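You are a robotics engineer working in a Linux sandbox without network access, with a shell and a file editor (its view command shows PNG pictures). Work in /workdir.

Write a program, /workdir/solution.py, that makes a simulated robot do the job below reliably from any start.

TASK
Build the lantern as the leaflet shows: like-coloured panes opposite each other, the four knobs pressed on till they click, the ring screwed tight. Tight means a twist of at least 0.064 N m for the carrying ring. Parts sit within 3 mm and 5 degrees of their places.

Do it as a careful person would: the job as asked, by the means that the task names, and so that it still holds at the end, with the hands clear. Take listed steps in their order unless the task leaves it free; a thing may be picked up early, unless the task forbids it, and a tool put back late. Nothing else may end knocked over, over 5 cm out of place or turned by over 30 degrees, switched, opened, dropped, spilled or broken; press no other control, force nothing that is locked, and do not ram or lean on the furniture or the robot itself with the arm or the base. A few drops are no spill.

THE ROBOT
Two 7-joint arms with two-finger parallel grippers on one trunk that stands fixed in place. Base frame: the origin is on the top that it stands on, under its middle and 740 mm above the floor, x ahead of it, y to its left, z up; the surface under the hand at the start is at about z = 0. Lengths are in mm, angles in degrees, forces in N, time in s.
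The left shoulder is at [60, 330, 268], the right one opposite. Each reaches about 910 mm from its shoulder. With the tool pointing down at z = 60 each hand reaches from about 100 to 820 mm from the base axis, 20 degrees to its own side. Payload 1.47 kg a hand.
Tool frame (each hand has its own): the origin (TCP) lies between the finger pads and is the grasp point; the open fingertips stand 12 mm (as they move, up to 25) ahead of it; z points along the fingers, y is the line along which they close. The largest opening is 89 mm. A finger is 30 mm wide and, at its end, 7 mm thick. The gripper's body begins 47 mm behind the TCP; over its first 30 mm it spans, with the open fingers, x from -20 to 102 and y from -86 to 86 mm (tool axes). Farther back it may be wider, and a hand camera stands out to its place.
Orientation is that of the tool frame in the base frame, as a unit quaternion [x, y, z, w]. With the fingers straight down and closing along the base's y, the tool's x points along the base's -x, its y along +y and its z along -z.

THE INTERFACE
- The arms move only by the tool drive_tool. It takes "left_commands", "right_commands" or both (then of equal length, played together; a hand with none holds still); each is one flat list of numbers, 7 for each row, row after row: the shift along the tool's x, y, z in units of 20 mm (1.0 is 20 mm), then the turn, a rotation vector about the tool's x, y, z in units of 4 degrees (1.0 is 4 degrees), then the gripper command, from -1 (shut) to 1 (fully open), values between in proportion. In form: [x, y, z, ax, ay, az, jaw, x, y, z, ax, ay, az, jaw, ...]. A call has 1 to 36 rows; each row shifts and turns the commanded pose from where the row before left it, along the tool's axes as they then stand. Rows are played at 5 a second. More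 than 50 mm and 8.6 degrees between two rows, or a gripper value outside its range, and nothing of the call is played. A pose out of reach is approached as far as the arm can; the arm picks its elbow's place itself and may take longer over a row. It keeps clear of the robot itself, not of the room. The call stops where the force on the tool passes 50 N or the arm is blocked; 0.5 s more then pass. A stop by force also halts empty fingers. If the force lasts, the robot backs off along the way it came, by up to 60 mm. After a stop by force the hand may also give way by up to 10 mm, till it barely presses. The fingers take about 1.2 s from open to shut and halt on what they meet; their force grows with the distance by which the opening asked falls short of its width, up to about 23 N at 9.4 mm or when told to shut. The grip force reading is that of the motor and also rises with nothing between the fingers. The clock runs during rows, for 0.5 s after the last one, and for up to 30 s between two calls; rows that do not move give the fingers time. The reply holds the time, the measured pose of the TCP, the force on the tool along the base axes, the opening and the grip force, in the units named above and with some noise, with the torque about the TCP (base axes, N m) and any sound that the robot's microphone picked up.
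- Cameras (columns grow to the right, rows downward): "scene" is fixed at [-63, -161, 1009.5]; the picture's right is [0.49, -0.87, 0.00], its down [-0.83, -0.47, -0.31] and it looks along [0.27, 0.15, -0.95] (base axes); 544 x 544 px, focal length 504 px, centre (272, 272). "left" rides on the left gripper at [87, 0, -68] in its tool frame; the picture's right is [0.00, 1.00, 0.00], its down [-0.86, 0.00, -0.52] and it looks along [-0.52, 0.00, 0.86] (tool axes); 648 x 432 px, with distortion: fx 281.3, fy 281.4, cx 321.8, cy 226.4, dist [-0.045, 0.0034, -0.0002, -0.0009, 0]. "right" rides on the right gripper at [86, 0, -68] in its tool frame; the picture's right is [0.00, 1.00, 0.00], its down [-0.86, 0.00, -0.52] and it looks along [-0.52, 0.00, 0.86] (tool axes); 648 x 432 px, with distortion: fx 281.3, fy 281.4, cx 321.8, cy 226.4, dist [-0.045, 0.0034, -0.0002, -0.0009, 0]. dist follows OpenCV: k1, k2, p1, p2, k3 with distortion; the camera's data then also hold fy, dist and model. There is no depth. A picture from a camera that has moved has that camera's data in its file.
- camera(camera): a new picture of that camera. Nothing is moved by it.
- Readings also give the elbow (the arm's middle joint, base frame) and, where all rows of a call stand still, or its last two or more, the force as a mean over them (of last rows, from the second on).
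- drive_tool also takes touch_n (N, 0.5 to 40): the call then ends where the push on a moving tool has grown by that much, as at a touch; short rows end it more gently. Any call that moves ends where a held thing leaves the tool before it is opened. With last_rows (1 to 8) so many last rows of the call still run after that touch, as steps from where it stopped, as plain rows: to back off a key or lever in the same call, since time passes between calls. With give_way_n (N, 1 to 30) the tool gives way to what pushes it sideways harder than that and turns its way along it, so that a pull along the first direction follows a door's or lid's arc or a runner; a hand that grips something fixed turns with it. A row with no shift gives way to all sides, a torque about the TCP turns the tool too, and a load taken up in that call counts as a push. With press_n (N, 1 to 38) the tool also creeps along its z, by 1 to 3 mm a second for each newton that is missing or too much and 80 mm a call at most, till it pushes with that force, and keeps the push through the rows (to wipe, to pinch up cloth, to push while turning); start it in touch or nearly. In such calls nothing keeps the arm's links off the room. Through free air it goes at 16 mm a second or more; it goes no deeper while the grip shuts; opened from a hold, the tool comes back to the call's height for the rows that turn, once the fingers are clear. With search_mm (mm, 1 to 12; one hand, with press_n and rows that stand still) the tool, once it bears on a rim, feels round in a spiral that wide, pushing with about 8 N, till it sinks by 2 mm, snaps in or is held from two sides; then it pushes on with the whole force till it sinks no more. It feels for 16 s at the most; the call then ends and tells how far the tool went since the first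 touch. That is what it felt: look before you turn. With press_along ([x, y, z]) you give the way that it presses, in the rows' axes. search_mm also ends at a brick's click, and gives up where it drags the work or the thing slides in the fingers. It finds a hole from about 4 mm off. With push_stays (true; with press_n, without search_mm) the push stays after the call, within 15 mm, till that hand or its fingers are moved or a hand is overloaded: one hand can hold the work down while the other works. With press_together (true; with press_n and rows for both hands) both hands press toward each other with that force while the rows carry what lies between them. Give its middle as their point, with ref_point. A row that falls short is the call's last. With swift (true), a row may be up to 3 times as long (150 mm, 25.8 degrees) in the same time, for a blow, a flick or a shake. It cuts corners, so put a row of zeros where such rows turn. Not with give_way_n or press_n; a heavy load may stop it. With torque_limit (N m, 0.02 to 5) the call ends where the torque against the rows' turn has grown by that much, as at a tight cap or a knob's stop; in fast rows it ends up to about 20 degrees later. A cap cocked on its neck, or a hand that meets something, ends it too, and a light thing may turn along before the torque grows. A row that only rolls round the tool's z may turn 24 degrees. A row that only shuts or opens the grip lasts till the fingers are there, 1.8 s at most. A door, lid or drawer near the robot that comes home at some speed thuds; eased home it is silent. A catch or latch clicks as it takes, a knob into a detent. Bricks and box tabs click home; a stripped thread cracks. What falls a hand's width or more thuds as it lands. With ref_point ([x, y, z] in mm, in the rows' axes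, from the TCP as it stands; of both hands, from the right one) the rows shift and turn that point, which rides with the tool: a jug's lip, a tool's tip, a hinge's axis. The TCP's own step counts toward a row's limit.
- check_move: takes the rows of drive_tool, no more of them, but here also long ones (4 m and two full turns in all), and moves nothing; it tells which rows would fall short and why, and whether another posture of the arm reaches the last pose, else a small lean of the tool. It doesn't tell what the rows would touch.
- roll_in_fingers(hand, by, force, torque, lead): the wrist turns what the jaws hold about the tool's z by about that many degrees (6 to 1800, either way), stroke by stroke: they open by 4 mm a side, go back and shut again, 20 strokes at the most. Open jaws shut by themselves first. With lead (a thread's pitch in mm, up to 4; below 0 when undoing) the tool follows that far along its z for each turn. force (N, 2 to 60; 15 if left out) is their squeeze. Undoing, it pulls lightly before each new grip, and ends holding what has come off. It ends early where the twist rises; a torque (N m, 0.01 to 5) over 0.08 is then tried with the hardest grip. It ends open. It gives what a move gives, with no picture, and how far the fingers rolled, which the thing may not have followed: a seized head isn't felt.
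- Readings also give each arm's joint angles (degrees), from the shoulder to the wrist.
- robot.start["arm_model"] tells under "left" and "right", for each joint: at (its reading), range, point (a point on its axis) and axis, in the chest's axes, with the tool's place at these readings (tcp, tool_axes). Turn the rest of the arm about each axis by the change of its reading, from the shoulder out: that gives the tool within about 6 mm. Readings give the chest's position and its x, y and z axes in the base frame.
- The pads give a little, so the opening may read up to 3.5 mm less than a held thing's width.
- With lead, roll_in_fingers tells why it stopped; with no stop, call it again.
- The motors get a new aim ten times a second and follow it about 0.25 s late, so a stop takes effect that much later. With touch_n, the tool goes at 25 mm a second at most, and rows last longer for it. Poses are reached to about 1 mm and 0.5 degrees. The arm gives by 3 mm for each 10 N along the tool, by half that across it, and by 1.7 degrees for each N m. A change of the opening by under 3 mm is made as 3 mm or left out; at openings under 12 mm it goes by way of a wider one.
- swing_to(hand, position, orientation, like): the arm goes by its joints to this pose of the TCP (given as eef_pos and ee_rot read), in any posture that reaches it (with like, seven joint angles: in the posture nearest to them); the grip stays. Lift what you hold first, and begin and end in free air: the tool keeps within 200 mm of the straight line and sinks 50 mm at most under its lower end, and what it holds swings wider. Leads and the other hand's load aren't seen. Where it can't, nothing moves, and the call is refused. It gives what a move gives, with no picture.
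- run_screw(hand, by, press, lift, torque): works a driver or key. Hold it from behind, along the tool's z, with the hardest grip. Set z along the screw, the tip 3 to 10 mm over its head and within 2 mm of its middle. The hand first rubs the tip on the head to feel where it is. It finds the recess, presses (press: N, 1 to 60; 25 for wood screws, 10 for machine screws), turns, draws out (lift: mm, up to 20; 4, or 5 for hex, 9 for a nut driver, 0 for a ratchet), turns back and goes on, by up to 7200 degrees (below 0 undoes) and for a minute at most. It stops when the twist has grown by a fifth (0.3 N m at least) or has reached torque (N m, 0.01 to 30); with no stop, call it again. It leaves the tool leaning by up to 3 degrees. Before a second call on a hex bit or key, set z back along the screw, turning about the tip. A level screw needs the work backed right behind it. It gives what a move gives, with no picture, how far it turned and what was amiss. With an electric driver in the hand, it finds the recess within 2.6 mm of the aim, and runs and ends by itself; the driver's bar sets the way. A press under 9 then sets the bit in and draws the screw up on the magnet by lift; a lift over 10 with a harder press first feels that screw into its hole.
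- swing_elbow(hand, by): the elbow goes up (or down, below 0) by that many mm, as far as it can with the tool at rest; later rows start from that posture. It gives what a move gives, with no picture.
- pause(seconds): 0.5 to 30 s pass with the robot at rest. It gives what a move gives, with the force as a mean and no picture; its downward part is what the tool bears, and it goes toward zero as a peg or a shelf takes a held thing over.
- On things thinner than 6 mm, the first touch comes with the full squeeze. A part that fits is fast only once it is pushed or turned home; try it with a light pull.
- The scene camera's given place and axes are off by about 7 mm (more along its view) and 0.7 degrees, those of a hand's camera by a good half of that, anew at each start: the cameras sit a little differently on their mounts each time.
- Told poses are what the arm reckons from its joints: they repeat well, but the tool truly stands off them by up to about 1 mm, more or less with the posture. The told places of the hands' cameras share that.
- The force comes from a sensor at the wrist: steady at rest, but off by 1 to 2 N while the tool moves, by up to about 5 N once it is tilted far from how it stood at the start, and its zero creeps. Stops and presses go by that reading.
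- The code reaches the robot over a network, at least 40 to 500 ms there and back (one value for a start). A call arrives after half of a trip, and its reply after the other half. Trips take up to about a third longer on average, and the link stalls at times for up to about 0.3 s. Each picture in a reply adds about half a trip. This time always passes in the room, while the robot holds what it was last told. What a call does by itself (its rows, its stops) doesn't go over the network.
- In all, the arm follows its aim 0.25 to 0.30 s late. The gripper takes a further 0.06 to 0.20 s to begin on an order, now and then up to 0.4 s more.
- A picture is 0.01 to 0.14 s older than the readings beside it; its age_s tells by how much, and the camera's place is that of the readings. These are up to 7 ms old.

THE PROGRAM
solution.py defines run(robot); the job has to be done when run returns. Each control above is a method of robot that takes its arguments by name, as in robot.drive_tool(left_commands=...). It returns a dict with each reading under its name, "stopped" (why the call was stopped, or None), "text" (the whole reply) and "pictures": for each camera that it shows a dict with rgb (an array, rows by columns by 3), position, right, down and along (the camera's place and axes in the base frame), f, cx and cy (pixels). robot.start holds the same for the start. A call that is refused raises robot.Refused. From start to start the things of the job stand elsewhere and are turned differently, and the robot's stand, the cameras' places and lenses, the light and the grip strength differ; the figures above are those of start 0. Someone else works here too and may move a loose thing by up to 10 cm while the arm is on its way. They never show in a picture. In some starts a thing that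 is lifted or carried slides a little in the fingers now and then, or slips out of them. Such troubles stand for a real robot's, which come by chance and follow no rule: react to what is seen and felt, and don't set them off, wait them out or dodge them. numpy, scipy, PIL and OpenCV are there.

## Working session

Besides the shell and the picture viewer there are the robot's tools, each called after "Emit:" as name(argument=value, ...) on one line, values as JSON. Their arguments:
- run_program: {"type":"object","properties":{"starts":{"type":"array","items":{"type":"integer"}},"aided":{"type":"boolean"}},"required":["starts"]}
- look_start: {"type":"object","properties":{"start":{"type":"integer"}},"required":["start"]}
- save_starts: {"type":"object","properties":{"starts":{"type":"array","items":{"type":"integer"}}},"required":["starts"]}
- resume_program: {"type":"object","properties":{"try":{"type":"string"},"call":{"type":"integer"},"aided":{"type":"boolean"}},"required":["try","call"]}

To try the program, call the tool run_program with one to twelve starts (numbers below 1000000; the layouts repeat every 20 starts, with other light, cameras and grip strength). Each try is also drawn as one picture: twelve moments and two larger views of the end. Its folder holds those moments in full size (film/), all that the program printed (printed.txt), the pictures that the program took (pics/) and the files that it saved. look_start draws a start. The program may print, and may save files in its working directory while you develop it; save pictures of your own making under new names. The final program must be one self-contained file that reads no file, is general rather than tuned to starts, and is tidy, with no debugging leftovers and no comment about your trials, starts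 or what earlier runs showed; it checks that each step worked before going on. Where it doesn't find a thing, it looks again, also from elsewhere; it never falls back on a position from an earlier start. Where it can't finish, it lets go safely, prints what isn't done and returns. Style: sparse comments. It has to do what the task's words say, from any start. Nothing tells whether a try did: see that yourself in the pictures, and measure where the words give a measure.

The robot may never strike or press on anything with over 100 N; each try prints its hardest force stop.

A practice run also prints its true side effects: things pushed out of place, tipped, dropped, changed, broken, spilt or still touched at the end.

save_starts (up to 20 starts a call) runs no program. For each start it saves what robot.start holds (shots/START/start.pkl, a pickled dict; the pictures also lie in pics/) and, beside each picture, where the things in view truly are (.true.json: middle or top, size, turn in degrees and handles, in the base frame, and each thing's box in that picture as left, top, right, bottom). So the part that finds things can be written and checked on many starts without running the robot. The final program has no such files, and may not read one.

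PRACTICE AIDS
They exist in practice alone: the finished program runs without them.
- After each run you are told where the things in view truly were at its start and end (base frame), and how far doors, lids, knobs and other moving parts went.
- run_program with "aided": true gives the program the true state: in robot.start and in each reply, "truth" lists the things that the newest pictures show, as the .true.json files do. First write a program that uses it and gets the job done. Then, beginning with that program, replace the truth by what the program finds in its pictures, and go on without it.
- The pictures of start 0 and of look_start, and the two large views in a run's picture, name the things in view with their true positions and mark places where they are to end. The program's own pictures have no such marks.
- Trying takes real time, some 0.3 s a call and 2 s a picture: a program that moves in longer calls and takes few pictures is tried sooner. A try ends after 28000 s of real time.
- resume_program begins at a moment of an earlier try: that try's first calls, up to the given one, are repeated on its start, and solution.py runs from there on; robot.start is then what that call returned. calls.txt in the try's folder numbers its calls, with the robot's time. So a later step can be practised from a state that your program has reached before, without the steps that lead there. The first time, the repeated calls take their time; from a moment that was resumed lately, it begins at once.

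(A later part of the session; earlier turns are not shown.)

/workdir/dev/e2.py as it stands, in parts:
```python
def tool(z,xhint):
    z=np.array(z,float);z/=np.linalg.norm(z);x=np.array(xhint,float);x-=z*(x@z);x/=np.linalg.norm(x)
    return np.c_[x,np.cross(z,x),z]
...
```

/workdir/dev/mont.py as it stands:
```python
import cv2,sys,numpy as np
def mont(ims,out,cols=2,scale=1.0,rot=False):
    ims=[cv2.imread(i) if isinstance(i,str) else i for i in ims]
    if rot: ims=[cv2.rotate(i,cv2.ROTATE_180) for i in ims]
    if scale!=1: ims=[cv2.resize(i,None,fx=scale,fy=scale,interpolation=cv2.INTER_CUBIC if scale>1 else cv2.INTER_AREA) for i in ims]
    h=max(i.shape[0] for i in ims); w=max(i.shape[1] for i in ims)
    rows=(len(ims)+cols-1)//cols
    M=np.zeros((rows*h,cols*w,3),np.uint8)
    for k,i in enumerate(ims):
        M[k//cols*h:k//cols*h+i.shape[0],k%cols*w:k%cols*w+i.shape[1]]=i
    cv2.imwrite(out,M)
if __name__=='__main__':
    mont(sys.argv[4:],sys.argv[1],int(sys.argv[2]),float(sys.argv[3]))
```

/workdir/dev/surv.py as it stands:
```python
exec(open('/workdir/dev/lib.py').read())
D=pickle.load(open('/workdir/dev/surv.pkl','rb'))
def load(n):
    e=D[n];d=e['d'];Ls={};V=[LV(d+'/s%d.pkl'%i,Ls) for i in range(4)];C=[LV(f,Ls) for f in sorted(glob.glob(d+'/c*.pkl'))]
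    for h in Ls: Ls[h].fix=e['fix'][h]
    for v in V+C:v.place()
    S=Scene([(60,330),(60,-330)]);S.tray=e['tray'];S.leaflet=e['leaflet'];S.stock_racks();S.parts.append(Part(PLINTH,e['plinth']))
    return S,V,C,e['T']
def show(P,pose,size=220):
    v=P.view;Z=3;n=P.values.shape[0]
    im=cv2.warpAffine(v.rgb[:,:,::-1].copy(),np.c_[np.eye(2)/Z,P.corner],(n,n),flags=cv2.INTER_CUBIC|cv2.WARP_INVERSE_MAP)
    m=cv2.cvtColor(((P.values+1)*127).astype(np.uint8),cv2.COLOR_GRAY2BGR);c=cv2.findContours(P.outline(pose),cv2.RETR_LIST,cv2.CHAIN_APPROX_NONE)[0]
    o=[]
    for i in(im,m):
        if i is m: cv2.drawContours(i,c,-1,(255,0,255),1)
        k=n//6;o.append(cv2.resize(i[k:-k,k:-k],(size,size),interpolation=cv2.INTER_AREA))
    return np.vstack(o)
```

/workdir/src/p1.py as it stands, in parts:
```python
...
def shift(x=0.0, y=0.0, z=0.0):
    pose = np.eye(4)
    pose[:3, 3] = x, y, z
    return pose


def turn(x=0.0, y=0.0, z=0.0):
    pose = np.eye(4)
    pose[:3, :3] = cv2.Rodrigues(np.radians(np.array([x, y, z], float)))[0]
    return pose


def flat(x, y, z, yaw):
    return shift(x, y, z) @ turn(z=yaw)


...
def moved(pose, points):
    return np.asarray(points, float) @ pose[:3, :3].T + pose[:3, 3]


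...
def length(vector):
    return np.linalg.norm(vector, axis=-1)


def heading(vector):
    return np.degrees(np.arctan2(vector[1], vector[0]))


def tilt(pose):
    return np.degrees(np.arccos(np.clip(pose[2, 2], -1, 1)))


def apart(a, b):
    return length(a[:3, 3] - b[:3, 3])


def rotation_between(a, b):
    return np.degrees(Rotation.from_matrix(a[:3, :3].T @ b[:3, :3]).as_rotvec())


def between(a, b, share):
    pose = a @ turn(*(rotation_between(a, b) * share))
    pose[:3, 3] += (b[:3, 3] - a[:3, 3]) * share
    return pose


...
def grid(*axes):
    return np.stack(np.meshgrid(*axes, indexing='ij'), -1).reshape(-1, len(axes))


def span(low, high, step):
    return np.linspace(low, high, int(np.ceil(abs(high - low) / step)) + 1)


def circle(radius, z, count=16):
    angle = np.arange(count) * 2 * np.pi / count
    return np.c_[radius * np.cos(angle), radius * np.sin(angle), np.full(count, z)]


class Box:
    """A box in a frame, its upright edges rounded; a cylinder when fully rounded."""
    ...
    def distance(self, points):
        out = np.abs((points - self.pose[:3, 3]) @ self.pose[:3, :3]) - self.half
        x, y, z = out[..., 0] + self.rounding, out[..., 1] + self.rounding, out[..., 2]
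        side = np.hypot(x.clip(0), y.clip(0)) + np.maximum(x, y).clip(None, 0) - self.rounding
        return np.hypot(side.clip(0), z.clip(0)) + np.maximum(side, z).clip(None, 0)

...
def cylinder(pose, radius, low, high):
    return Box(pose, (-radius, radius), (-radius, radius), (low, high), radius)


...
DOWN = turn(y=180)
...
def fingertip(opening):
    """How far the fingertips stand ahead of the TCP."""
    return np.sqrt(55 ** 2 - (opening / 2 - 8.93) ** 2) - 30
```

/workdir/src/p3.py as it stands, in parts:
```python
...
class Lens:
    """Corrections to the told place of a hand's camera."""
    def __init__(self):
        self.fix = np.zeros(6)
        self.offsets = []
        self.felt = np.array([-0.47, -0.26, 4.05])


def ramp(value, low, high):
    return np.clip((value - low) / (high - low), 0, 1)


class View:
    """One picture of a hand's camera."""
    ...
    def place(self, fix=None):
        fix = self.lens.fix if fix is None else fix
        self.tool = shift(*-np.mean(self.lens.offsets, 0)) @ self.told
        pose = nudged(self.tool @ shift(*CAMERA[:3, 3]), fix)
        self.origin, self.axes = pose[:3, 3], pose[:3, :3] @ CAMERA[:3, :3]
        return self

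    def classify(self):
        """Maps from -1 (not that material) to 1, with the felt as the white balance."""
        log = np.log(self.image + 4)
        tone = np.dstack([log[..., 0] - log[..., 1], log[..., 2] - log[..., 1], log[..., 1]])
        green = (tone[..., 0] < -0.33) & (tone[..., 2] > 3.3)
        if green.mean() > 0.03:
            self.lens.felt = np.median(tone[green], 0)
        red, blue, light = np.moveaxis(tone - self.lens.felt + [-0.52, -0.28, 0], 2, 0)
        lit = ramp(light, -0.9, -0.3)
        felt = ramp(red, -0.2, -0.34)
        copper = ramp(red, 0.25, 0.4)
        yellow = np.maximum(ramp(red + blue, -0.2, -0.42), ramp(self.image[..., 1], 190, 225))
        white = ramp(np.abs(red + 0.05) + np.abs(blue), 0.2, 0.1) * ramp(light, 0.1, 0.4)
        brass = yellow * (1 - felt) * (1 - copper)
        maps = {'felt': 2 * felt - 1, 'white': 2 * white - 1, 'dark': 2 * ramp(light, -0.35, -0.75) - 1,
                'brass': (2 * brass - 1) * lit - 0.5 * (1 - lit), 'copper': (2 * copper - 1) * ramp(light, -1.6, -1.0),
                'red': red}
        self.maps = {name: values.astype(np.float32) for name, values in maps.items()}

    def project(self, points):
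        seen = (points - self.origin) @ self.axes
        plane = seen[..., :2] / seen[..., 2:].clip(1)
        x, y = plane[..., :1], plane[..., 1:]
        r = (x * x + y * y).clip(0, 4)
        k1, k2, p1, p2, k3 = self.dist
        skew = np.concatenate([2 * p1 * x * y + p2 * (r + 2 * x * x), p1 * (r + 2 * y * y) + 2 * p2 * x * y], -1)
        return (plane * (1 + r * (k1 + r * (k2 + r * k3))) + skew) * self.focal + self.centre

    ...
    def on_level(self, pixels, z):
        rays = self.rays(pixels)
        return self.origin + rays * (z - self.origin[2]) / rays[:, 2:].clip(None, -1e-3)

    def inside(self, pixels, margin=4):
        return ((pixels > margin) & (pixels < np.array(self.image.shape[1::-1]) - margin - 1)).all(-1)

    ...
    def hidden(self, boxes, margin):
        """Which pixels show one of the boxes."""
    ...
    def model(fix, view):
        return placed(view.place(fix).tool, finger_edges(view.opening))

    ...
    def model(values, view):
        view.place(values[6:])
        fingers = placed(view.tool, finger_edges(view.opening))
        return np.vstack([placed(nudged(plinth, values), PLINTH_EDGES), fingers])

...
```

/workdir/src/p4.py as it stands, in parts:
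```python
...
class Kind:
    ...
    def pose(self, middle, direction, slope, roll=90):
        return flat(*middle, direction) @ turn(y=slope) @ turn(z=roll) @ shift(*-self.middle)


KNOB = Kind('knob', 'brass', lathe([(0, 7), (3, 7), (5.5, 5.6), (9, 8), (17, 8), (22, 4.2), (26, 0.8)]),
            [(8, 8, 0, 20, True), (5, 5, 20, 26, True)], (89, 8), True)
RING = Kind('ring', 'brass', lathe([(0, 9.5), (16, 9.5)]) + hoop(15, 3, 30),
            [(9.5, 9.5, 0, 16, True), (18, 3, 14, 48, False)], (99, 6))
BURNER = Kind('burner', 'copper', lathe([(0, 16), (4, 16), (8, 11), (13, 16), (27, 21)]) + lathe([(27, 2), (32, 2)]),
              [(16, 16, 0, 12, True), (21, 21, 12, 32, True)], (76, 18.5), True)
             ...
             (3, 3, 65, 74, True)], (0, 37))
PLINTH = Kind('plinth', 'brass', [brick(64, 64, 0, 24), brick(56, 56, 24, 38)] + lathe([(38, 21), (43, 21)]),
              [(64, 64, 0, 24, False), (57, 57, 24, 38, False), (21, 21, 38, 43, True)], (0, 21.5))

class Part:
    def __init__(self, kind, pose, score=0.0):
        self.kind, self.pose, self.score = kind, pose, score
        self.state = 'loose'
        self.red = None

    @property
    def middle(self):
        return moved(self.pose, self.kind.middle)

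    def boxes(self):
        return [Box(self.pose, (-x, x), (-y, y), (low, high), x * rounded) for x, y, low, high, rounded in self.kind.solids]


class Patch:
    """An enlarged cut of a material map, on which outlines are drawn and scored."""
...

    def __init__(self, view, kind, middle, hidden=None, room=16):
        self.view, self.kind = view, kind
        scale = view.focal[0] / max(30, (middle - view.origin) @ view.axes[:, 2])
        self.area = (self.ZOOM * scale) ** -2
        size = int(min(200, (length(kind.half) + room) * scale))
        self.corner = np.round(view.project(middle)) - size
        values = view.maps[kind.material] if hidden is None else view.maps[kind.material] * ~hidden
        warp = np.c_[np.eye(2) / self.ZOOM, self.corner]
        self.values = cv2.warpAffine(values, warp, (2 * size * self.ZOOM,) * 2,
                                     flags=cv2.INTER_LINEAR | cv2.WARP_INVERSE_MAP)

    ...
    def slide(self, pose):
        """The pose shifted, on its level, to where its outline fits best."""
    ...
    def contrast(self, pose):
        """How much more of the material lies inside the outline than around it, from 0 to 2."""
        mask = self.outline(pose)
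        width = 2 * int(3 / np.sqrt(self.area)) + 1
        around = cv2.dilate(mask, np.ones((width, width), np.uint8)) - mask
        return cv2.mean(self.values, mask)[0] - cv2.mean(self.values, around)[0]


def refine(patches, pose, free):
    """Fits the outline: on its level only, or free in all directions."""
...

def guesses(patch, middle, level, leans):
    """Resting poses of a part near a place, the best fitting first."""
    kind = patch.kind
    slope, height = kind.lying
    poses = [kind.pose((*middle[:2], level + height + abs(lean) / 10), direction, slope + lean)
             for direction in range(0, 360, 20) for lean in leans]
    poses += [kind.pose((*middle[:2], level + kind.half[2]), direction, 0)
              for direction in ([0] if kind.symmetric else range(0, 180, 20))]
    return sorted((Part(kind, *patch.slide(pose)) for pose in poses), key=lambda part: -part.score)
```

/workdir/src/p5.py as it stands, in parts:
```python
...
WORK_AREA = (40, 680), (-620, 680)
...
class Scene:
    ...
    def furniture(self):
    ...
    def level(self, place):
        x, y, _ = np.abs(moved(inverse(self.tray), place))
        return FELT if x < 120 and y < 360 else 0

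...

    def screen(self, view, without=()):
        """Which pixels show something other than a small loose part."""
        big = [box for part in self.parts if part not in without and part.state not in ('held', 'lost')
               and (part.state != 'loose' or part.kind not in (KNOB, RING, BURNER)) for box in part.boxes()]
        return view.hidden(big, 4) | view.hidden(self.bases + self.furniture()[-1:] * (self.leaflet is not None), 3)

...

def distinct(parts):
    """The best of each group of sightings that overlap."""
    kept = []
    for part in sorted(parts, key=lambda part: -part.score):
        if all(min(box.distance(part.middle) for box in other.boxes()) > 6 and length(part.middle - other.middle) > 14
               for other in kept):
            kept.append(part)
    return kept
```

```bash
cd /workdir; cat >> src/p1.py <<'E'
def gripper_boxes(tool, opening):
    """The fingertips and fingers first, then the linkage, body, camera and wrist."""
    end, half, boxes = fingertip(opening), opening / 2, []
    for x, width, z in ((15.5, 7, (end - 10, end)), (16, 14, (end - 40, end - 10)), (12, 30, (end - 62, end - 34))):
        boxes += [Box(tool, (-x, x), (side * half, side * (half + width)), z) for side in (1, -1)]
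    reach = 54 + 0.36 * opening
    return boxes + [Box(tool, (-9, 9), (-reach, reach), (-72, -38)), Box(tool, (-24, 32), (-53, 53), (-160, -47)),
                    Box(tool, (-57, -24), (-30, 30), (-120, -83)), Box(tool, (32, 105), (-20, 20), (-100, -53)),
                    cylinder(tool, 40, -215, -110)]


@lru_cache(None)
def gripper_cloud(opening):
    """Points on the gripper's skin in the tool frame, and the room that each should keep."""
    points, room = [], []
    for index, box in enumerate(gripper_boxes(np.eye(4), opening)):
        step, margin = ((3.5, 0), (6, 1), (10, 3), (14, 7))[min(index // 2, 3)]
        cloud = moved(box.pose, grid(*[span(-half, half, step) for half in box.half]))
        cloud = cloud[np.abs(box.distance(cloud)) < step / 4]
        points.append(cloud)
        room.append(np.full(len(cloud), margin))
    return np.vstack(points), np.concatenate(room)


def clearance(points, room, boxes, most=40.0):
    """By how much the points stay clear of the boxes beyond the room they should keep."""
    low, high = (points - np.c_[room]).min(0), (points + np.c_[room]).max(0)
    for box in boxes:
        extent = np.abs(box.pose[:3, :3]) @ box.half + most
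        if (box.pose[:3, 3] + extent > low).all() and (box.pose[:3, 3] - extent < high).all():
            most = min(most, (box.distance(points) - room).min())
    return most


E
cat > src/p2.py <<'E'
# ---------------------------------------------------------------- the arms

class Arm:
    """The kinematics of one arm, for many postures at once."""

    def __init__(self, model, chest):
        self.home, self.limits = np.array(model['at']), np.array(model['range'])
        self.points = np.array(model['point']) + chest
        self.axes = np.array(model['axis']) / length(model['axis'])[:, None]
        self.tool = shift(*(model['tcp'] + chest))
        self.tool[:3, :3] = Rotation.from_matrix(np.array(model['tool_axes']).T).as_matrix()

    def forward(self, joints):
        """The tool's poses, and a point on each joint's axis with that axis."""
        joints = np.atleast_2d(joints)
        poses, points, axes = np.tile(np.eye(4), (len(joints), 1, 1)), [], []
        for point, axis, angles in zip(self.points, self.axes, np.radians(joints - self.home).T):
            points.append(poses[:, :3, :3] @ point + poses[:, :3, 3])
            axes.append(poses[:, :3, :3] @ axis)
            cross, angles = np.cross(np.eye(3), axis), angles[:, None, None]
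            poses[:, :3, :3] = poses[:, :3, :3] @ (np.eye(3) + np.sin(angles) * cross + (1 - np.cos(angles)) * cross @ cross)
            poses[:, :3, 3] = points[-1] - poses[:, :3, :3] @ point
        return poses @ self.tool, np.stack(points, 1), np.stack(axes, 1)

    def strain(self, joints):
        """How awkward a posture is, and the slope of that."""
        low = np.maximum(0, self.limits[:, 0] + 25 - joints)
        high = np.maximum(0, joints - self.limits[:, 1] + 25)
        weights = np.array([0, 0.3, 1, 0, 0.1, 0, 0])
        return (weights * joints ** 2 + 8 * low ** 2 + 8 * high ** 2).sum(-1) / 1e3, weights * joints + 8 * (high - low)

    def solve(self, pose, seeds, rounds=40):
        joints = np.array(np.atleast_2d(seeds), float)
        for left in range(rounds, 0, -1):
            poses, points, axes = self.forward(joints)
            twist = Rotation.from_matrix(pose[:3, :3] @ poses[:, :3, :3].transpose(0, 2, 1)).as_rotvec()
            error = np.c_[pose[:3, 3] - poses[:, :3, 3], 200 * twist]
            slopes = np.concatenate([np.cross(axes, poses[:, None, :3, 3] - points), 200 * axes], 2)
            undo = slopes @ np.linalg.inv(slopes.transpose(0, 2, 1) @ slopes + 50 * np.eye(6))
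            change = np.degrees(undo @ error[..., None])
            if left > 6:
                ease = -0.25 * self.strain(joints)[1][..., None]
                change += np.clip(ease - undo @ slopes.transpose(0, 2, 1) @ ease, -60, 60)
            change = change[..., 0] * np.minimum(1, 20 / np.abs(change).max(1).clip(1e-9))
            joints = np.clip(joints + change, self.limits[:, 0] + 3, self.limits[:, 1] - 3)
        return joints[length(error) < 1]

    def postures(self, pose):
        """The distinct postures that reach a pose, the easiest first."""
        swivel = heading(pose[:3, 3] - 215 * pose[:3, 2] - self.points[0]) * self.axes[0, 2]
        wrists = ((0, 50), (0, -30), (90, 60), (-90, 60), (150, 60), (-150, 60))
        joints = self.solve(pose, [(swivel, 0, 0, 120, *wrist, roll) for wrist in wrists for roll in (-120, 0, 120)])
        found = []
        for posture in joints[np.argsort(self.strain(joints)[0])]:
            if all(np.abs(posture - other).max() > 25 for other in found):
                found.append(posture)
        return found

    def spine(self, joints):
        """Points along the upper arm and along the forearm and wrist."""
        points = self.forward(joints)[1][0]
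        share = np.linspace(0, 1, 9)[:, None]
        return points[1] + share * (points[3] - points[1]), np.vstack([points[3] + share * (points[5] - points[3]), points[6]])


class Hand:
    """One hand: its readings, the pose it was last told and what it holds."""

    def __init__(self, robot, name):
        self.robot, self.name = robot, name
        self.side = 1 if name == 'left' else -1
        self.arm = Arm(robot.start['arm_model'][name], np.array(robot.start['chest position']))
        self.base = self.arm.points[0]
        self.lens = Lens()
        self.part = self.held = None
        self.read(robot.start)
        self.aim = self.pose
        self.jaw = float(np.clip((self.opening - 43.9) / 44.9, -1, 1))

    def read(self, reply):
        self.pose = shift(*reply[self.name + '_eef_pos'])
        self.pose[:3, :3] = Rotation.from_quat(reply[self.name + '_ee_rot']).as_matrix()
        self.joints = np.array(reply[self.name + '_joint angles'])
        self.opening = reply[self.name + '_opening']
        self.force = np.array(reply[self.name + '_wrist_force'])
        self.torque = np.array(reply[self.name + '_ft_torque'])
        self.stopped, self.text = reply.get('stopped'), reply.get('text', '')
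        self.reply = reply  #D

    def rows(self, start, end, step, twist):
        change = rotation_between(start, end)
        count = int(np.ceil(max(1, apart(start, end) / step, length(change) / twist)))
        move = (end[:3, 3] - start[:3, 3]) / count / 20
        return [[*(move @ between(start, end, i / count)[:3, :3]), *(change / count / 4), self.jaw] for i in range(count)]

    def still(self, count):
        return [[0] * 6 + [self.jaw]] * count

    def drive(self, rows, **options):
        for first in range(0, len(rows), 36):
            commands = {self.name + '_commands': [float(value) for row in rows[first:first + 36] for value in row]}
            self.read(self.robot.drive_tool(**commands, **options))
            note(self, options)  #D
            if self.stopped:
                self.aim = self.pose
                break

    def go(self, pose, step=30, twist=8, wait=0, **options):
        rows = self.rows(self.aim, pose, step, twist) + self.still(wait)
        self.aim = pose
        self.drive(rows, **options)

    def can_go(self, *poses):
        rows = [row for a, b in zip((self.aim,) + poses, poses) for row in self.rows(a, b, 120, 30)]
        reply = self.robot.check_move(**{self.name + '_commands': [float(value) for row in rows for value in row]})
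        log('   check', reply['text']) if 'fall short' in reply['text'] else None  #D
        return self.name + ' hand would fall short' not in reply

    def grip(self, width):
        self.jaw = float(np.clip((width - 43.9) / 44.9, -1, 1)) if width else -1.0
        self.drive(self.still(1))

    def swing(self, pose, joints):
        try:
            self.read(self.robot.swing_to(hand=self.name, position=pose[:3, 3].tolist(), like=joints.tolist(),
                                          orientation=Rotation.from_matrix(pose[:3, :3]).as_quat().tolist()))
        except self.robot.Refused as error:
            log('   refused', joints.round(), error)  #D
            return False
        self.aim = self.pose if self.stopped else pose
        note(self, {'swing': joints.round().tolist()})  #D
        return not self.stopped

    def look(self, tag=''):
        """A picture; the hand must be at rest and touch nothing."""
        reply = self.robot.camera(camera=self.name)
        view = View(reply['pictures'][self.name], self.lens, self.pose[:3, 3], self.opening)
        self.aim = view.tool
        keep(self, reply, view, tag)  #D
        return view


E
cat > dev/dbg.py <<'E'
import pickle, time
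np.set_printoptions(suppress=True,linewidth=170,precision=1)
LOG=open('log.txt','w');NPIC=[0]
def log(*a): print(*a,file=LOG,flush=True)
def ps(p): return '(%.1f %.1f %.1f | yaw %.1f tilt %.1f dir %.0f)'%(*p[:3,3],heading(p[:3,0]),tilt(p),heading(p[:3,2]))
def note(h,o):
    r=h.reply;ex=[l.split('; the commanded pose')[0].replace('the force on the tool changed by as much as was asked','touch') for l in r['text'].split('\n') if not l.startswith(('left_','right_','chest','time'))]
    log('  %5.1f'%r['time'],h.name[0],h.pose[:3,3],'e',h.pose[:3,3]-h.aim[:3,3],'F',h.force,'Tz',h.torque[2],'op',h.opening,o or '',*ex)
def keep(h,r,v,tag):
    NPIC[0]+=1;n='%03d_%s'%(NPIC[0],tag);r=dict(r);r['state']={k:x for k,x in h.reply.items() if k not in('pictures','text','truth')}
    r['fix']=h.lens.fix.copy();r['offset']=np.median(h.lens.offsets,0);v.truth=r.get('truth');v.name=n
    pickle.dump(r,open(n+'.pkl','wb'));log('  pic',n)
E
python3 - <<'E'
s=open('/workdir/src/p3.py').read()
s=s.replace("self.felt = np.array([-0.47, -0.26, 4.05])","self.felt = np.array([-0.38, -0.25, 4.1])")
s=s.replace("np.mean(self.lens.offsets, 0)","np.median(self.lens.offsets, 0)")
a=s.index('    def classify');b=s.index('    def project')
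s=s[:a]+'''    def classify(self):
        """Maps of the materials, with the felt's colour as the white balance."""
        levels = np.log(self.image + 4)
        tone = np.dstack([levels[..., 0] - levels[..., 1], levels[..., 2] - levels[..., 1], levels[..., 1]])
        green = (tone[..., 0] < -0.22) & (tone[..., 1] > -0.45) & (tone[..., 2] > 3.2)
        if green.mean() > 0.08:
            self.lens.felt = np.median(tone[green], 0)
        red, blue, light = np.moveaxis(tone - self.lens.felt, 2, 0)
        ground = green | (np.abs(red - 0.58) < 0.05) & (np.abs(blue - 0.05) < 0.05)
        if ground.mean() > 0.03:
            light = light - np.median(light[ground])
        felt, copper = ramp(red, 0.3, 0.16), ramp(red, 0.75, 0.9)
        grey = ramp(blue, 0.1, 0.2) * ramp(self.image[..., 1], 225, 190)
        gold = 0.6 * np.clip((0.63 - red - blue) / 0.21, -1, 1.3) + 0.4 * np.clip(light / 0.8, -0.3, 2)
        gold = np.maximum(gold, ramp(self.image[..., 1], 190, 225)) * (1 - felt) * (1 - copper) * (1 - grey)
        maps = {'felt': 2 * felt - 1, 'dark': 2 * ramp(light, -0.35, -0.75) - 1, 'red': red,
                'white': 2 * ramp(np.abs(red - 0.38) + np.abs(blue - 0.26), 0.2, 0.1) * ramp(light, 0.1, 0.4) - 1,
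                'gold': gold * ramp(light, -0.9, -0.3), 'copper': (2 * copper - 1) * ramp(light, -1.6, -1.0)}
        maps['brass'] = 2 * ramp(maps['gold'], 0.2, 0.7) - 1
        self.maps = {name: values.astype(np.float32) for name, values in maps.items()}

'''+s[b:]
open('/workdir/src/p3.py','w').write(s)
s=open('/workdir/src/p4.py').read()
s=s.replace("def __init__(self, view, kind, middle, hidden=None, room=16):","def __init__(self, view, kind, middle, values, room=16):")
s=s.replace("        values = view.maps[kind.material] if hidden is None else view.maps[kind.material] * ~hidden\n","")
a=s.index('def guesses')
s=s[:a]+'''def guesses(patch, middle, level, leaning):
    """Resting poses of a part near a place, the best fitting first."""
    kind = patch.kind
    slope, height = kind.lying
    rests = [(0, 0)]
    if leaning:
        rests += [(40, 0), (-22, 0)] if kind.symmetric else [(20, -35), (20, 35), (10, -60), (10, 60), (-22, 0)]
    poses = [kind.pose((*middle[:2], level + height + 6 * bool(lean) * (kind is not KNOB)), direction, slope + lean, 90 + roll)
             for direction in range(0, 360, 20) for lean, roll in rests]
    poses += [kind.pose((*middle[:2], level + kind.half[2]), direction, 0)
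              for direction in ([0] if kind.symmetric else range(0, 180, 20))]
    return sorted((Part(kind, *patch.slide(pose)) for pose in poses), key=lambda part: -part.score)


'''
open('/workdir/src/p4.py','w').write(s)
s=open('/workdir/src/p5.py').read()
a=s.index('    def screen');b=s.index('def distinct')
s=s[:a]+'''    def evidence(self, view, without=()):
        """Maps of where a picture shows loose brass or copper; 0 where a known thing is in the way."""
        known = [box for part in self.parts if part not in without and part.state not in ('held', 'lost')
                 and (part.state != 'loose' or part.kind not in SMALL) for box in part.boxes()]
        known += self.bases + self.furniture()[-1:] * (self.leaflet is not None)
        shown = ~view.hidden(known, 3) & ~view.hidden(gripper_boxes(view.tool, view.opening)[:6], 0)
        border = view.hidden([Box(self.tray, (x, x), (-357, 357), (11, 11)) for x in (-117, 117)]
                             + [Box(self.tray, (-117, 117), (y, y), (11, 11)) for y in (-357, 357)], 3.5)
        brass = np.where(border, ramp(view.maps['gold'], 0.6, 1.0) - 0.4, view.maps['brass'])
        return {'brass': brass * shown, 'copper': view.maps['copper'] * shown}

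    def spots(self, view):
        """Places where a picture shows unexplained brass or copper."""
        found = []
        for material, values in self.evidence(view).items():
            radius = 8 * view.focal[0] / view.origin[2]
            blobs = cv2.GaussianBlur(values, (0, 0), radius / 2)
            for _ in range(20):
                _, strength, _, pixel = cv2.minMaxLoc(blobs)
                if strength < 0.3:
                    break
                cv2.circle(blobs, pixel, int(2 * radius), -1, -1)
                place = view.on_level(pixel, 15)[0]
                if all(low < at < high for at, (low, high) in zip(place, WORK_AREA)):
                    found.append((material, place, strength))
        return found


'''+s[b:]
open('/workdir/src/p5.py','w').write(s)
E
sed -i 's/^PLINTH = Kind/PLINTH = Kind/' src/p4.py; python3 - <<'E'
s=open('/workdir/src/p4.py').read()
s=s.replace("\n\n\nclass Part:","\nSMALL = (KNOB, RING, BURNER)\n\n\nclass Part:")
open('/workdir/src/p4.py','w').write(s)
E
cat > dev/t20.py <<'E'
exec(open('/workdir/dev/surv.py').read())
ims=[]
for n in sorted(D):
    S,V,C,T=load(n)
    t=[t for t in T if 'carrying' in t['name']][0];c=np.array(t['centre'])
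    W=sorted(C+V,key=lambda v:length((v.origin-c)[:2]));v=W[0];w=[w for w in W if length(w.origin-v.origin)>70 and w.inside(w.project(c),20)][0]
    t0=time.time();P=[Patch(x,RING,c,S.evidence(x)['brass']) for x in(v,w)];t1=time.time()
    g=guesses(P[0],c,S.level(c),True);t2=time.time()
    r=refine(P,g[0].pose,True)
    print(n,t['centre'],t['yaw']-90,t['tilt'],'|',r.middle.round(),ps(r.pose)[-22:],'roll %.0f'%np.degrees(np.arcsin(r.pose[2,0])),round(r.score),round(P[0].contrast(r.pose),2),'%.1f %.1f %.1f'%(t1-t0,t2-t1,time.time()-t2));ims.append(show(P[0],r.pose,200))
mont(ims,'pics/a.png',9)
E
python3 dev/t20.py
```

```text
20 [327.0, 167.0, 18.0] -179.0 99 | [325. 168.  19.] 7 tilt 102.0 dir -177) roll -3 711 1.65 1.1 0.2 0.2
21 [339.0, 303.0, 18.0] -237.0 99 | [339. 303.  17.] 8.3 tilt 93.9 dir 123) roll 16 774 1.63 1.2 0.2 0.2
22 [408.0, 128.0, 13.0] -211.0 79 | [409. 129.  10.] 0.4 tilt 80.5 dir 147) roll 12 598 1.46 1.1 0.2 0.3
23 [434.0, 115.0, 18.0] -16.0 100 | [433. 114.  17.] .4 tilt 105.3 dir -15) roll -3 618 1.48 1.1 0.2 0.2
24 [452.0, 267.0, 15.0] -53.0 110 | [450. 266.   5.] .1 tilt 121.2 dir -80) roll 45 204 0.94 1.4 0.2 0.2
25 [282.0, 118.0, 18.0] 43.0 99 | [282. 118.  18.] 30.7 tilt 93.8 dir 42) roll 20 744 1.67 1.3 0.1 0.2
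26 [466.0, 294.0, 6.0] -78.0 99 | [467. 293.   7.] .0 tilt 104.6 dir -76) roll -2 598 1.48 1.2 0.2 0.3
27 [400.0, 188.0, 18.0] -73.0 99 | [400. 187.  17.] .3 tilt 104.6 dir -72) roll -3 783 1.6 1.1 0.1 0.2
28 [404.0, -76.0, 13.0] 18.0 120 | [404. -75.  12.] 6.5 tilt 121.8 dir 25) roll 13 460 1.34 1.1 0.2 0.2
29 [364.0, 68.0, 18.0] -34.0 99 | [364.  66.  23.] .9 tilt 105.0 dir -34) roll -1 828 1.51 1.0 0.1 0.3
30 [343.0, 217.0, 18.0] -152.0 99 | [345. 219.  18.] .4 tilt 96.7 dir -151) roll 2 773 1.6 0.9 0.1 0.2
31 [404.0, -26.0, 18.0] -199.0 99 | [404. -25.  19.] .1 tilt 100.3 dir 161) roll 6 775 1.6 0.9 0.1 0.2
32 [457.0, -133.0, 14.0] -50.0 114 | [ 457. -133.   14.] .2 tilt 116.3 dir -63) roll -31 455 1.38 1.0 0.2 0.2
34 [360.0, -10.0, 18.0] -60.0 99 | [359. -10.  19.] 1.8 tilt 98.0 dir -60) roll -10 766 1.64 1.1 0.2 0.2
35 [410.0, -147.0, 13.0] 49.0 118 | [ 411. -147.   13.] 1.8 tilt 121.9 dir 56) roll 22 460 1.29 1.0 0.1 0.1
36 [338.0, 59.0, 18.0] 56.0 99 | [337.  58.  19.] 43.8 tilt 98.9 dir 56) roll 14 755 1.6 1.1 0.1 0.2
38 [455.0, 221.0, 14.0] -49.0 115 | [456. 222.  14.] .8 tilt 117.3 dir -60) roll -29 451 1.34 1.0 0.2 0.2
39 [462.0, -99.0, 13.0] -35.0 120 | [463. -99.  11.] .5 tilt 121.6 dir -34) roll 2 420 1.35 1.0 0.1 0.3
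```

View /workdir/pics/a.png

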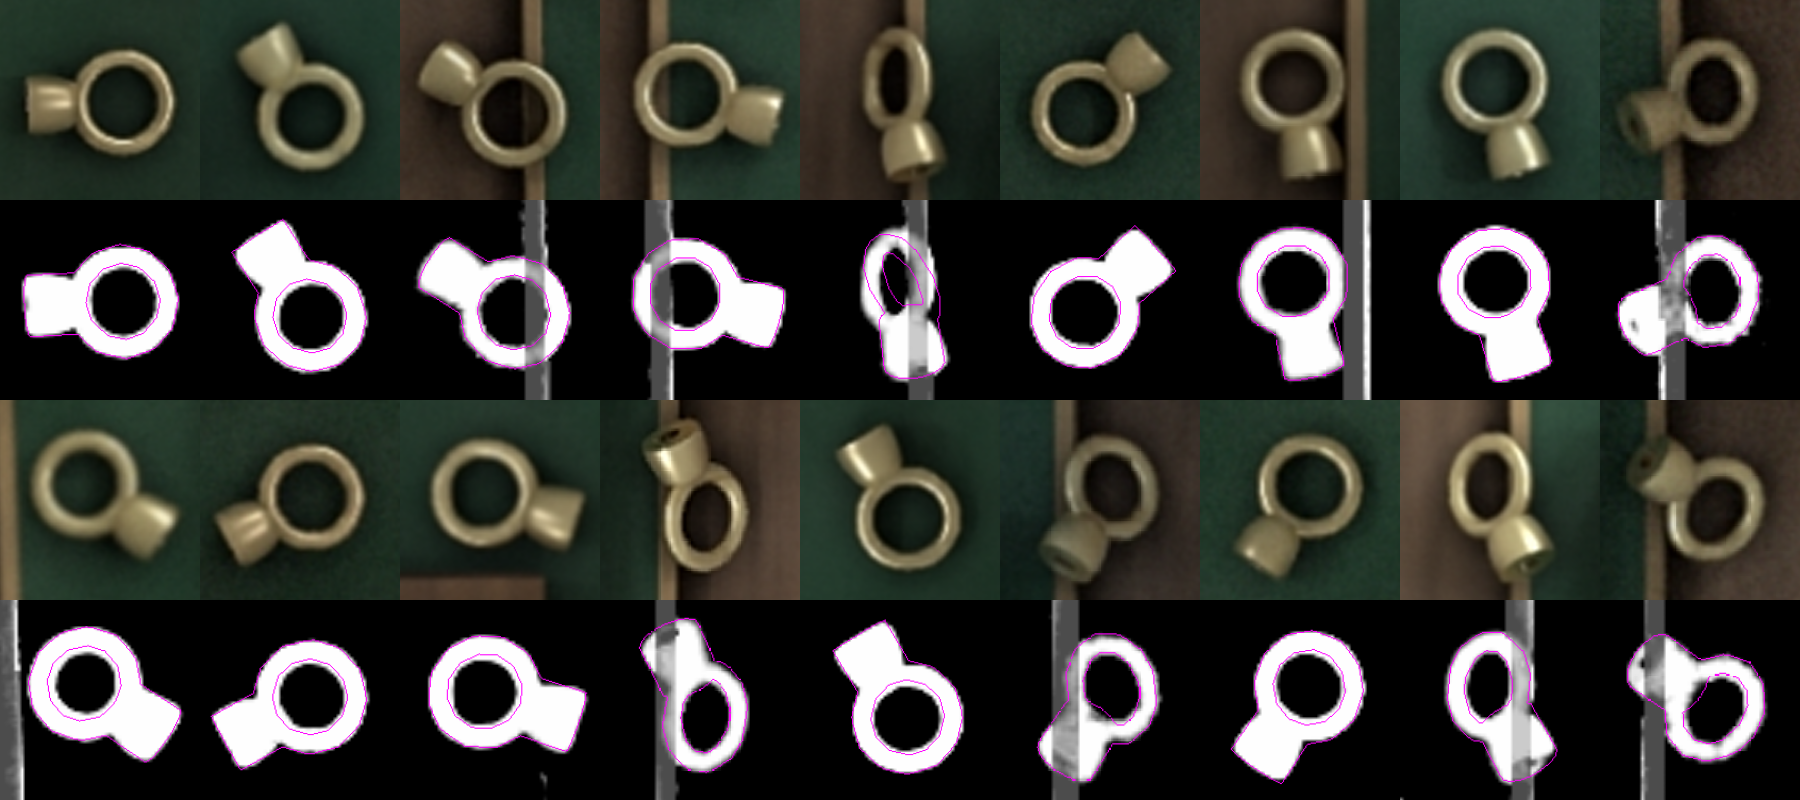

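```bash
cd /workdir; cat > dev/mk.sh <<'E'
#!/bin/bash
# dev/mk.sh [experiment]  -> solution.py with the dev lines
cd /workdir; cat src/p1.py dev/dbg.py $(ls src/p[2-9].py) $1 > solution.py; python3 -m py_compile solution.py
E
chmod +x dev/mk.sh
cat > dev/e8.py <<'E'
def run(robot):
    L,R=Hand(robot,'left'),Hand(robot,'right');out=[];rng=np.random.default_rng(0)
    def to(h,p):
        q=min(h.arm.postures(p),key=lambda q:h.arm.strain(q)[0]+np.abs(q-h.joints).max()/150);return h.swing(p,q)
    def probe(h,T):
        up=T.copy();up[2,3]=300
        rows=h.rows(h.aim,up,300,40)+h.rows(up,T,20,30)
        r=robot.check_move(**{h.name+'_commands':[float(v) for row in rows for v in row]})
        out.append((h.name,h.joints.copy(),h.aim.copy(),T,len(rows),r['text']))
    to(L,flat(250,540,400,60)@DOWN);R.grip(30);L.grip(30)
    for yaw in(-45,-135,-225):
        to(R,flat(300,-300,300,yaw)@DOWN)
        for i in range(45):
            rad=rng.uniform(105,230);a=rng.uniform(-15,45);lean=rng.choice([0,0,15,30])*rng.choice([1,-1])
            T=flat(60+rad*np.cos(np.radians(a)),-330+rad*np.sin(np.radians(a)),33,yaw+rng.uniform(-45,45))@turn(y=lean)@DOWN;probe(R,T)
    to(R,flat(250,-540,400,-60)@DOWN);qR=R.joints.copy()
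    for yaw in(0,90,180):
        to(L,flat(300,-200,300,yaw)@DOWN)
        for i in range(45):
            rad=rng.uniform(95,190);a=rng.uniform(-15,45);lean=rng.choice([0,15,30])*rng.choice([1,-1])
            T=flat(60+rad*np.cos(np.radians(a)),-330+rad*np.sin(np.radians(a)),33,yaw+rng.uniform(-45,45))@turn(y=lean)@DOWN;probe(L,T)
    pickle.dump((out,robot.start['arm_model'],qR),open('probe.pkl','wb'))
    to(R,flat(300,-500,400,-90)@DOWN)
    to(L,flat(330,0,330,90)@DOWN);pickle.dump((robot.camera(camera='scene'),robot.camera(camera='right')),open('sc.pkl','wb'))
E
dev/mk.sh dev/e8.py
```

```text
(no output)
```

Emit:
run_program(starts=[0], aided=true)

```text
start 0: the program ran to its end; ended at 77 s after 284 calls; force stops 0; side effects: none; picture: runs/012_start0/film.png
truly, at the start (base frame, mm): lantern plinth middle [205.0, 35.0, 34.0], turned -179.0 degrees; copper oil burner middle [431.0, 267.0, 19.0], turned -70.0 degrees; grooved post middle [351.0, 416.0, 78.0], turned -90.0 degrees; red jali pane middle [321.0, -67.0, 63.0], turned 0.0 degrees; grooved post middle [351.0, 366.0, 78.0], turned -90.0 degrees; green jali pane middle [321.0, -167.0, 63.0], turned 0.0 degrees; grooved post middle [351.0, 316.0, 78.0], turned -90.0 degrees; red jali pane middle [321.0, -117.0, 63.0], turned 0.0 degrees; grooved post middle [351.0, 266.0, 78.0], turned -90.0 degrees; green jali pane middle [321.0, -217.0, 63.0], turned 0.0 degrees; domed lantern roof middle [231.0, 346.0, 53.0], turned -90.0 degrees; acorn knob middle [411.0, -235.0, 10.0], turned -8.0 degrees; acorn knob middle [143.0, -276.0, 8.0], turned -167.0 degrees; acorn knob middle [238.0, -132.0, 20.0], turned -138.0 degrees; acorn knob middle [345.0, -284.0, 8.0],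 turned 120.0 degrees; carrying ring middle [327.0, 167.0, 18.0], turned -89.0 degrees
truly, at the end (base frame, mm): lantern plinth middle [205.0, 35.0, 34.0], turned -179.0 degrees; copper oil burner middle [431.0, 267.0, 19.0], turned -70.0 degrees; grooved post middle [351.0, 416.0, 78.0], turned -90.0 degrees; red jali pane middle [321.0, -67.0, 63.0], turned 0.0 degrees; grooved post middle [351.0, 366.0, 78.0], turned -90.0 degrees; green jali pane middle [321.0, -167.0, 63.0], turned 0.0 degrees; grooved post middle [351.0, 316.0, 78.0], turned -90.0 degrees; red jali pane middle [321.0, -117.0, 63.0], turned 0.0 degrees; grooved post middle [351.0, 266.0, 78.0], turned -90.0 degrees; green jali pane middle [321.0, -217.0, 63.0], turned 0.0 degrees; domed lantern roof middle [231.0, 346.0, 53.0], turned -90.0 degrees; acorn knob middle [411.0, -235.0, 10.0], turned -8.0 degrees; acorn knob middle [238.0, -132.0, 20.0], turned -138.0 degrees; acorn knob middle [345.0, -284.0, 8.0], turned 120.0 degrees; carrying ring middle [327.0, 167.0, 18.0], turned -89.0 degrees; lantern set board middle [281.0, 96.0, 16.0], turned -90.0 degrees
```

```bash
cd /workdir; cat > dev/t22.py <<'E'
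exec(open('/workdir/dev/lib.py').read())
out,am,qR=pickle.load(open('runs/012_start0/probe.pkl','rb'))
from collections import Counter
print(Counter(re.sub(r'[0-9.]+(, [0-9]+)*','N',o[-1]) for o in out).most_common(12))
A={h:Arm(am[h],np.array([0,0,268.])) for h in am}
P,room=gripper_cloud(30);print(len(P))
rows=[]
for h,q,aim,T,n,text in out:
    X=moved(T,P);d=np.hypot(X[:,0]-60,X[:,1]+330);i=np.argmin(d)
    Q=A[h].solve(T,q)
    m=re.search(r'short: row (\d+)',text)
    rows.append((h[0],round(d.min()),P[i].round(),round(X[i,2]),Q[0].round()[[1,3,5]] if len(Q) else None,'ok' if not m else 'z%.0f'%(33+20*(n-int(m.group(1)))),re.sub(r'.*\(row \d+: ','',text)[:60] if m else ''))
for h in 'rl':
    R=sorted([r for r in rows if r[0]==h],key=lambda r:r[1])
    for r in R[::1]:
        if 60<r[1]<(130 if h=='r' else 100) and (h=='r' and r[1]%2==0 or h=='l'): print(*r)
E
python3 dev/t22.py | cut -c1-900
```

```text
[('every row is in reach', 93), ('right hand would fall short: row N (row N: joint N at its end (N is at the shoulder); short by N mm and N degrees; another posture of the arm reaches the last pose)', 30), ('left hand would fall short: row N (row N: the arm would meet the other arm; short by N mm and N degrees; no clear posture reaches the last pose from here)', 20), ('left hand would fall short: row N (row N: the arm is stretched; short by N mm and N degrees; no clear posture reaches the last pose from here; it does with the tool turned by [-NNN] degrees about the base axes)', 16), ("right hand would fall short: row N (row N: the arm would meet the robot's body; short by N mm and N degrees; no clear posture reaches the last pose from here; it does with the tool turned by [-NNN] degrees about the base axes)", 15), ('left hand would fall short: row N (row N: the arm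 is stretched; short by
1348
r 62 [  32.  -53. -160.] 193 None z233 the arm would meet the robot's body; short by 17.0 mm and 0.
r 62 [ -24.   53. -160.] 193 None z213 the arm would meet the robot's body; short by 17.0 mm and 0.
r 68 [ -9.  65. -72.] 91 None z93 joint 2, 4 at its end (1 is at the shoulder); short by 16.0 
r 78 [105. -20. -53.] 131 [-16. 170.  53.] ok 
r 78 [ -24.   53. -160.] 193 None z93 joint 2, 4 at its end (1 is at the shoulder); short by 16.0 
r 86 [ -57.  -30. -120.] 134 None z133 joint 2, 4 at its end (1 is at the shoulder); short by 16.0 
r 88 [ -9.  65. -38.] 72 None ok 
r 90 [  9. -65. -72.] 105 None z73 joint 2, 4 at its end (1 is at the shoulder); short by 8.0 m
r 90 [ -24.  -53. -160.] 181 None z113 joint 2, 4 at its end (1 is at the shoulder); short by 7.0 m
r 92 [ -9. -65. -72.] 105 None z53 joint 2, 4 at its end (1 is at the shoulder); short by 20.0 
r 94 [  0.  65. -72.] 105 None z53 joint 2, 4 at its end (1 is at the shoulder); short by 17.0 
r 96 [ -57.   30. -120.] 153 None z53 joint 2, 4 at its end (1 is at the shoulder); short by 17.0 
r 100 [ -9. -65. -72.] 105 None z53 joint 2, 4 at its end (1 is at the shoulder); short by 6.0 m
r 100 [ 105.  -20. -100.] 133 None ok 
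r 104 [  9. -65. -38.] 72 None ok 
r 106 [  32.  -53. -160.] 179 None z73 joint 2, 4 at its end (1 is at the shoulder); short by 5.0 m
r 106 [ -24.  -53. -160.] 160 None z133 joint 2, 4 at its end (1 is at the shoulder); short by 20.0 
r 110 [ 105.  -20. -100.] 133 None ok 
r 110 [ -57.  -18. -120.] 153 None z33 joint 2, 4 at its end (1 is at the shoulder); short by 19.0 
r 114 [-57. -30. -83.] 116 None ok 
r 116 [ -57.  -30. -120.] 134 None z93 joint 2, 4 at its end (1 is at the shoulder); short by 15.0 
r 118 [ -9. -65. -38.] 72 None ok 
r 118 [  9. -65. -72.] 100 None z33 joint 4 at its end (1 is at the shoulder); short by 10.0 mm 
r 118 [ -9.  65. -72.] 105 None ok 
r 118 [ -24.   53. -160.] 193 None ok 
r 120 [  0. -65. -72.] 105 None ok 
r 122 [  0. -65. -72.] 95 None ok 
r 124 [ -24.   53. -160.] 160 None z93 joint 4 at its end (1 is at the shoulder); short by 7.0 mm a
r 126 [ -57.  -30. -120.] 153 None ok 
r 126 [ -40.   13. -215.] 230 None z73 joint 2, 4 at its end (1 is at the shoulder); short by 20.0 
r 128 [ -57.   30. -120.] 153 None ok 
l 61 [-24.  53. -60.] 93 [60. 58. 62.] z313 the arm is stretched; short by 51.0 mm and 6.0 degrees; no c
l 61 [-57.  18. -83.] 128 [60. 57. 70.] z313 the arm is stretched; short by 50.0 mm and 5.0 degrees; no c
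l 62 [ 105.  -20. -100.] 133 [48. 79. 53.] z233 the arm would meet the other arm; short by 8.0 mm and 0.0 de
l 62 [  9.  65. -49.] 78 None z313 the arm is stretched; short by 106.0 mm and 15.0 degrees; no
l 64 [ 105.  -20. -100.] 133 [52. 71. 56.] z313 the arm is stretched; short by 9.0 mm and 1.0 degrees; anoth
l 65 [ 32.  53. -47.] 90 [ 36. 114.   4.] z313 the arm would meet the other arm; short by 7.0 mm and 1.0 de
l 67 [  9.  65. -72.] 100 None z313 the arm is stretched; short by 71.0 mm and 9.0 degrees; no c
l 68 [ 105.   20. -100.] 133 [60. 57. 63.] z313 the arm is stretched; short by 46.0 mm and 5.0 degrees; no c
l 68 [ -57.   30. -120.] 153 [56. 64. 60.] z313 the arm is stretched; short by 34.0 mm and 7.0 degrees; no c
l 68 [-57. -30. -83.] 128 [57. 64. 59.] z313 the arm is stretched; short by 33.0 mm and 3.0 degrees; no c
l 69 [ 105.    7. -100.] 133 [45. 85. 50.] z213 the arm would meet the other arm; short by 17.0 mm and 0.0 d
l 69 [  9.  65. -72.] 105 [37. 99. 44.] z273 the arm would meet the other arm; short by 10.0 mm and 0.0 d
l 69 [ -57.  -30. -120.] 153 [61. 55. 64.] z313 the arm is stretched; short by 54.0 mm and 1.0 degrees; no c
l 70 [-57.  30. -83.] 116 [38. 96. 45.] z233 the arm would meet the other arm; short by 6.0 mm and 0.0 de
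l 71 [105.   7. -53.] 111 [49. 78. 55.] z153 the arm would meet the other arm; short by 17.0 mm and 0.0 d
l 71 [  9.  65. -49.] 78 [50. 74. 71.] z273 the arm would meet the other arm; short by 4.0 mm and 0.0 de
l 71 [-16. -22.  25.] 19 [49. 82. 48.] z173 the arm would meet the robot's body; short by 14.0 mm and 0.
l 72 [105. -20. -53.] 111 [44. 87. 51.] z193 the arm would meet the other arm; short by 10.0 mm and 0.0 d
l 72 [-57.   6. -83.] 128 [55. 67. 63.] z313 the arm is stretched; short by 23.0 mm and 2.0 degrees; no c
l 73 [  32.   53. -160.] 156 [59. 59. 90.] z313 the arm is stretched; short by 29.0 mm and 10.0 degrees; no 
l 74 [ 105.  -20. -100.] 133 [47. 80. 52.] z213 the arm would meet the other arm; short by 7.0 mm and 0.0 de
l 74 [ -9.  65. -72.] 91 [ 33. 111.  32.] z293 the arm would meet the other arm; short by 17.0 mm and 0.0 d
l 75 [ 105.   20. -100.] 133 [37. 98. 44.] z213 the arm would meet the other arm; short by 12.0 mm and 0.0 d
l 78 [ -57.  -30. -120.] 134 [61. 55. 70.] z313 the arm is stretched; short by 36.0 mm and 9.0 degrees; no c
l 79 [  9.  65. -72.] 105 [49. 77. 54.] z53 the arm would meet the other arm; short by 19.0 mm and 0.0 d
l 79 [  9.  65. -72.] 91 None z313 the arm is stretched; short by 89.0 mm and 22.0 degrees; no 
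l 81 [-16. -22.  25.] 19 [53. 75. 58.] z93 the arm would meet the robot's body; short by 15.0 mm and 0.
l 82 [105.  20. -53.] 111 None z313 the arm is stretched; short by 91.0 mm and 8.0 degrees; no c
l 82 [-57.  30. -83.] 128 [49. 77. 60.] ok 
l 84 [  32.   53. -160.] 179 [72. 35. 80.] z313 the arm is stretched; short by 56.0 mm and 14.0 degrees; no 
l 84 [ -9.  65. -72.] 91 [ 32. 114.  22.] z233 the arm would meet the other arm; short by 21.0 mm and 0.0 d
l 85 [  9.  65. -38.] 72 [ 31. 115.  19.] z273 the arm would meet the other arm; short by 18.0 mm and 0.0 d
l 85 [ -40.  -13. -215.] 230 [52. 72. 62.] z53 the arm would meet the other arm; short by 19.0 mm and 0.0 d
l 86 [ -9.  65. -72.] 105 [48. 79. 53.] ok 
l 86 [ -57.   18. -120.] 153 [44. 87. 50.] ok 
l 87 [ -9.  65. -38.] 72 None z313 the arm is stretched; short by 72.0 mm and 16.0 degrees; ano
l 87 [ -40.  -13. -215.] 230 [53. 71. 56.] z53 the arm would meet the other arm; short by 7.0 mm and 0.0 de
l 88 [  32.   53. -160.] 193 [41. 91. 48.] z233 the arm would meet the other arm; short by 18.0 mm and 0.0 d
l 89 [  9.  65. -72.] 105 [67. 45. 68.] z313 the arm is stretched; short by 69.0 mm and 11.0 degrees; ano
l 89 [ -57.   30. -120.] 153 [38. 96. 45.] z213 the arm would meet the other arm; short by 4.0 mm and 0.0 de
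l 89 [ -57.  -30. -120.] 153 [65. 48. 67.] z313 the arm is stretched; short by 66.0 mm and 11.0 degrees; ano
l 90 [ -57.   30. -120.] 153 [63. 52. 65.] z313 the arm is stretched; short by 58.0 mm and 10.0 degrees; ano
l 91 [ 32.  53. -47.] 90 [ 36. 114.   2.] z253 the arm would meet the other arm; short by 7.0 mm and 0.0 de
l 91 [-12.  45.  -9.] 47 None z313 the arm is stretched; short by 78.0 mm and 26.0 degrees; no 
l 92 [ 105.   20. -100.] 133 [52. 71. 56.] z313 the arm is stretched; short by 8.0 mm and 2.0 degrees; anoth
l 93 [  32.  -53. -160.] 179 [ 37. 101.  33.] z253 the arm would meet the other arm; short by 12.0 mm and 0.0 d
l 95 [  9. -65. -72.] 100 [ 32. 110.  28.] z193 the arm would meet the other arm; short by 5.0 mm and 0.0 de
l 95 [ -24.   53. -160.] 181 [41. 95. 37.] ok 
l 96 [105.  -7. -53.] 111 [52. 73. 59.] ok 
l 96 [105.  20. -53.] 131 [57. 67. 61.] ok 
l 96 [ -9.  65. -38.] 70 None z333 the arm is stretched; short by 23.0 mm and 6.0 degrees; no c
l 97 [105. -20. -53.] 131 [46. 84. 68.] z193 the arm would meet the other arm; short by 6.0 mm and 0.0 de
l 98 [ -9.  65. -38.] 72 [51. 72. 72.] z313 the arm is stretched; short by 10.0 mm and 3.0 degrees; anot
l 98 [ -9.  65. -38.] 70 None z333 the arm is stretched; short by 11.0 mm and 4.0 degrees; no c
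l 99 [ -9.  65. -72.] 91 [ 43. 103.   5.] ok 
```

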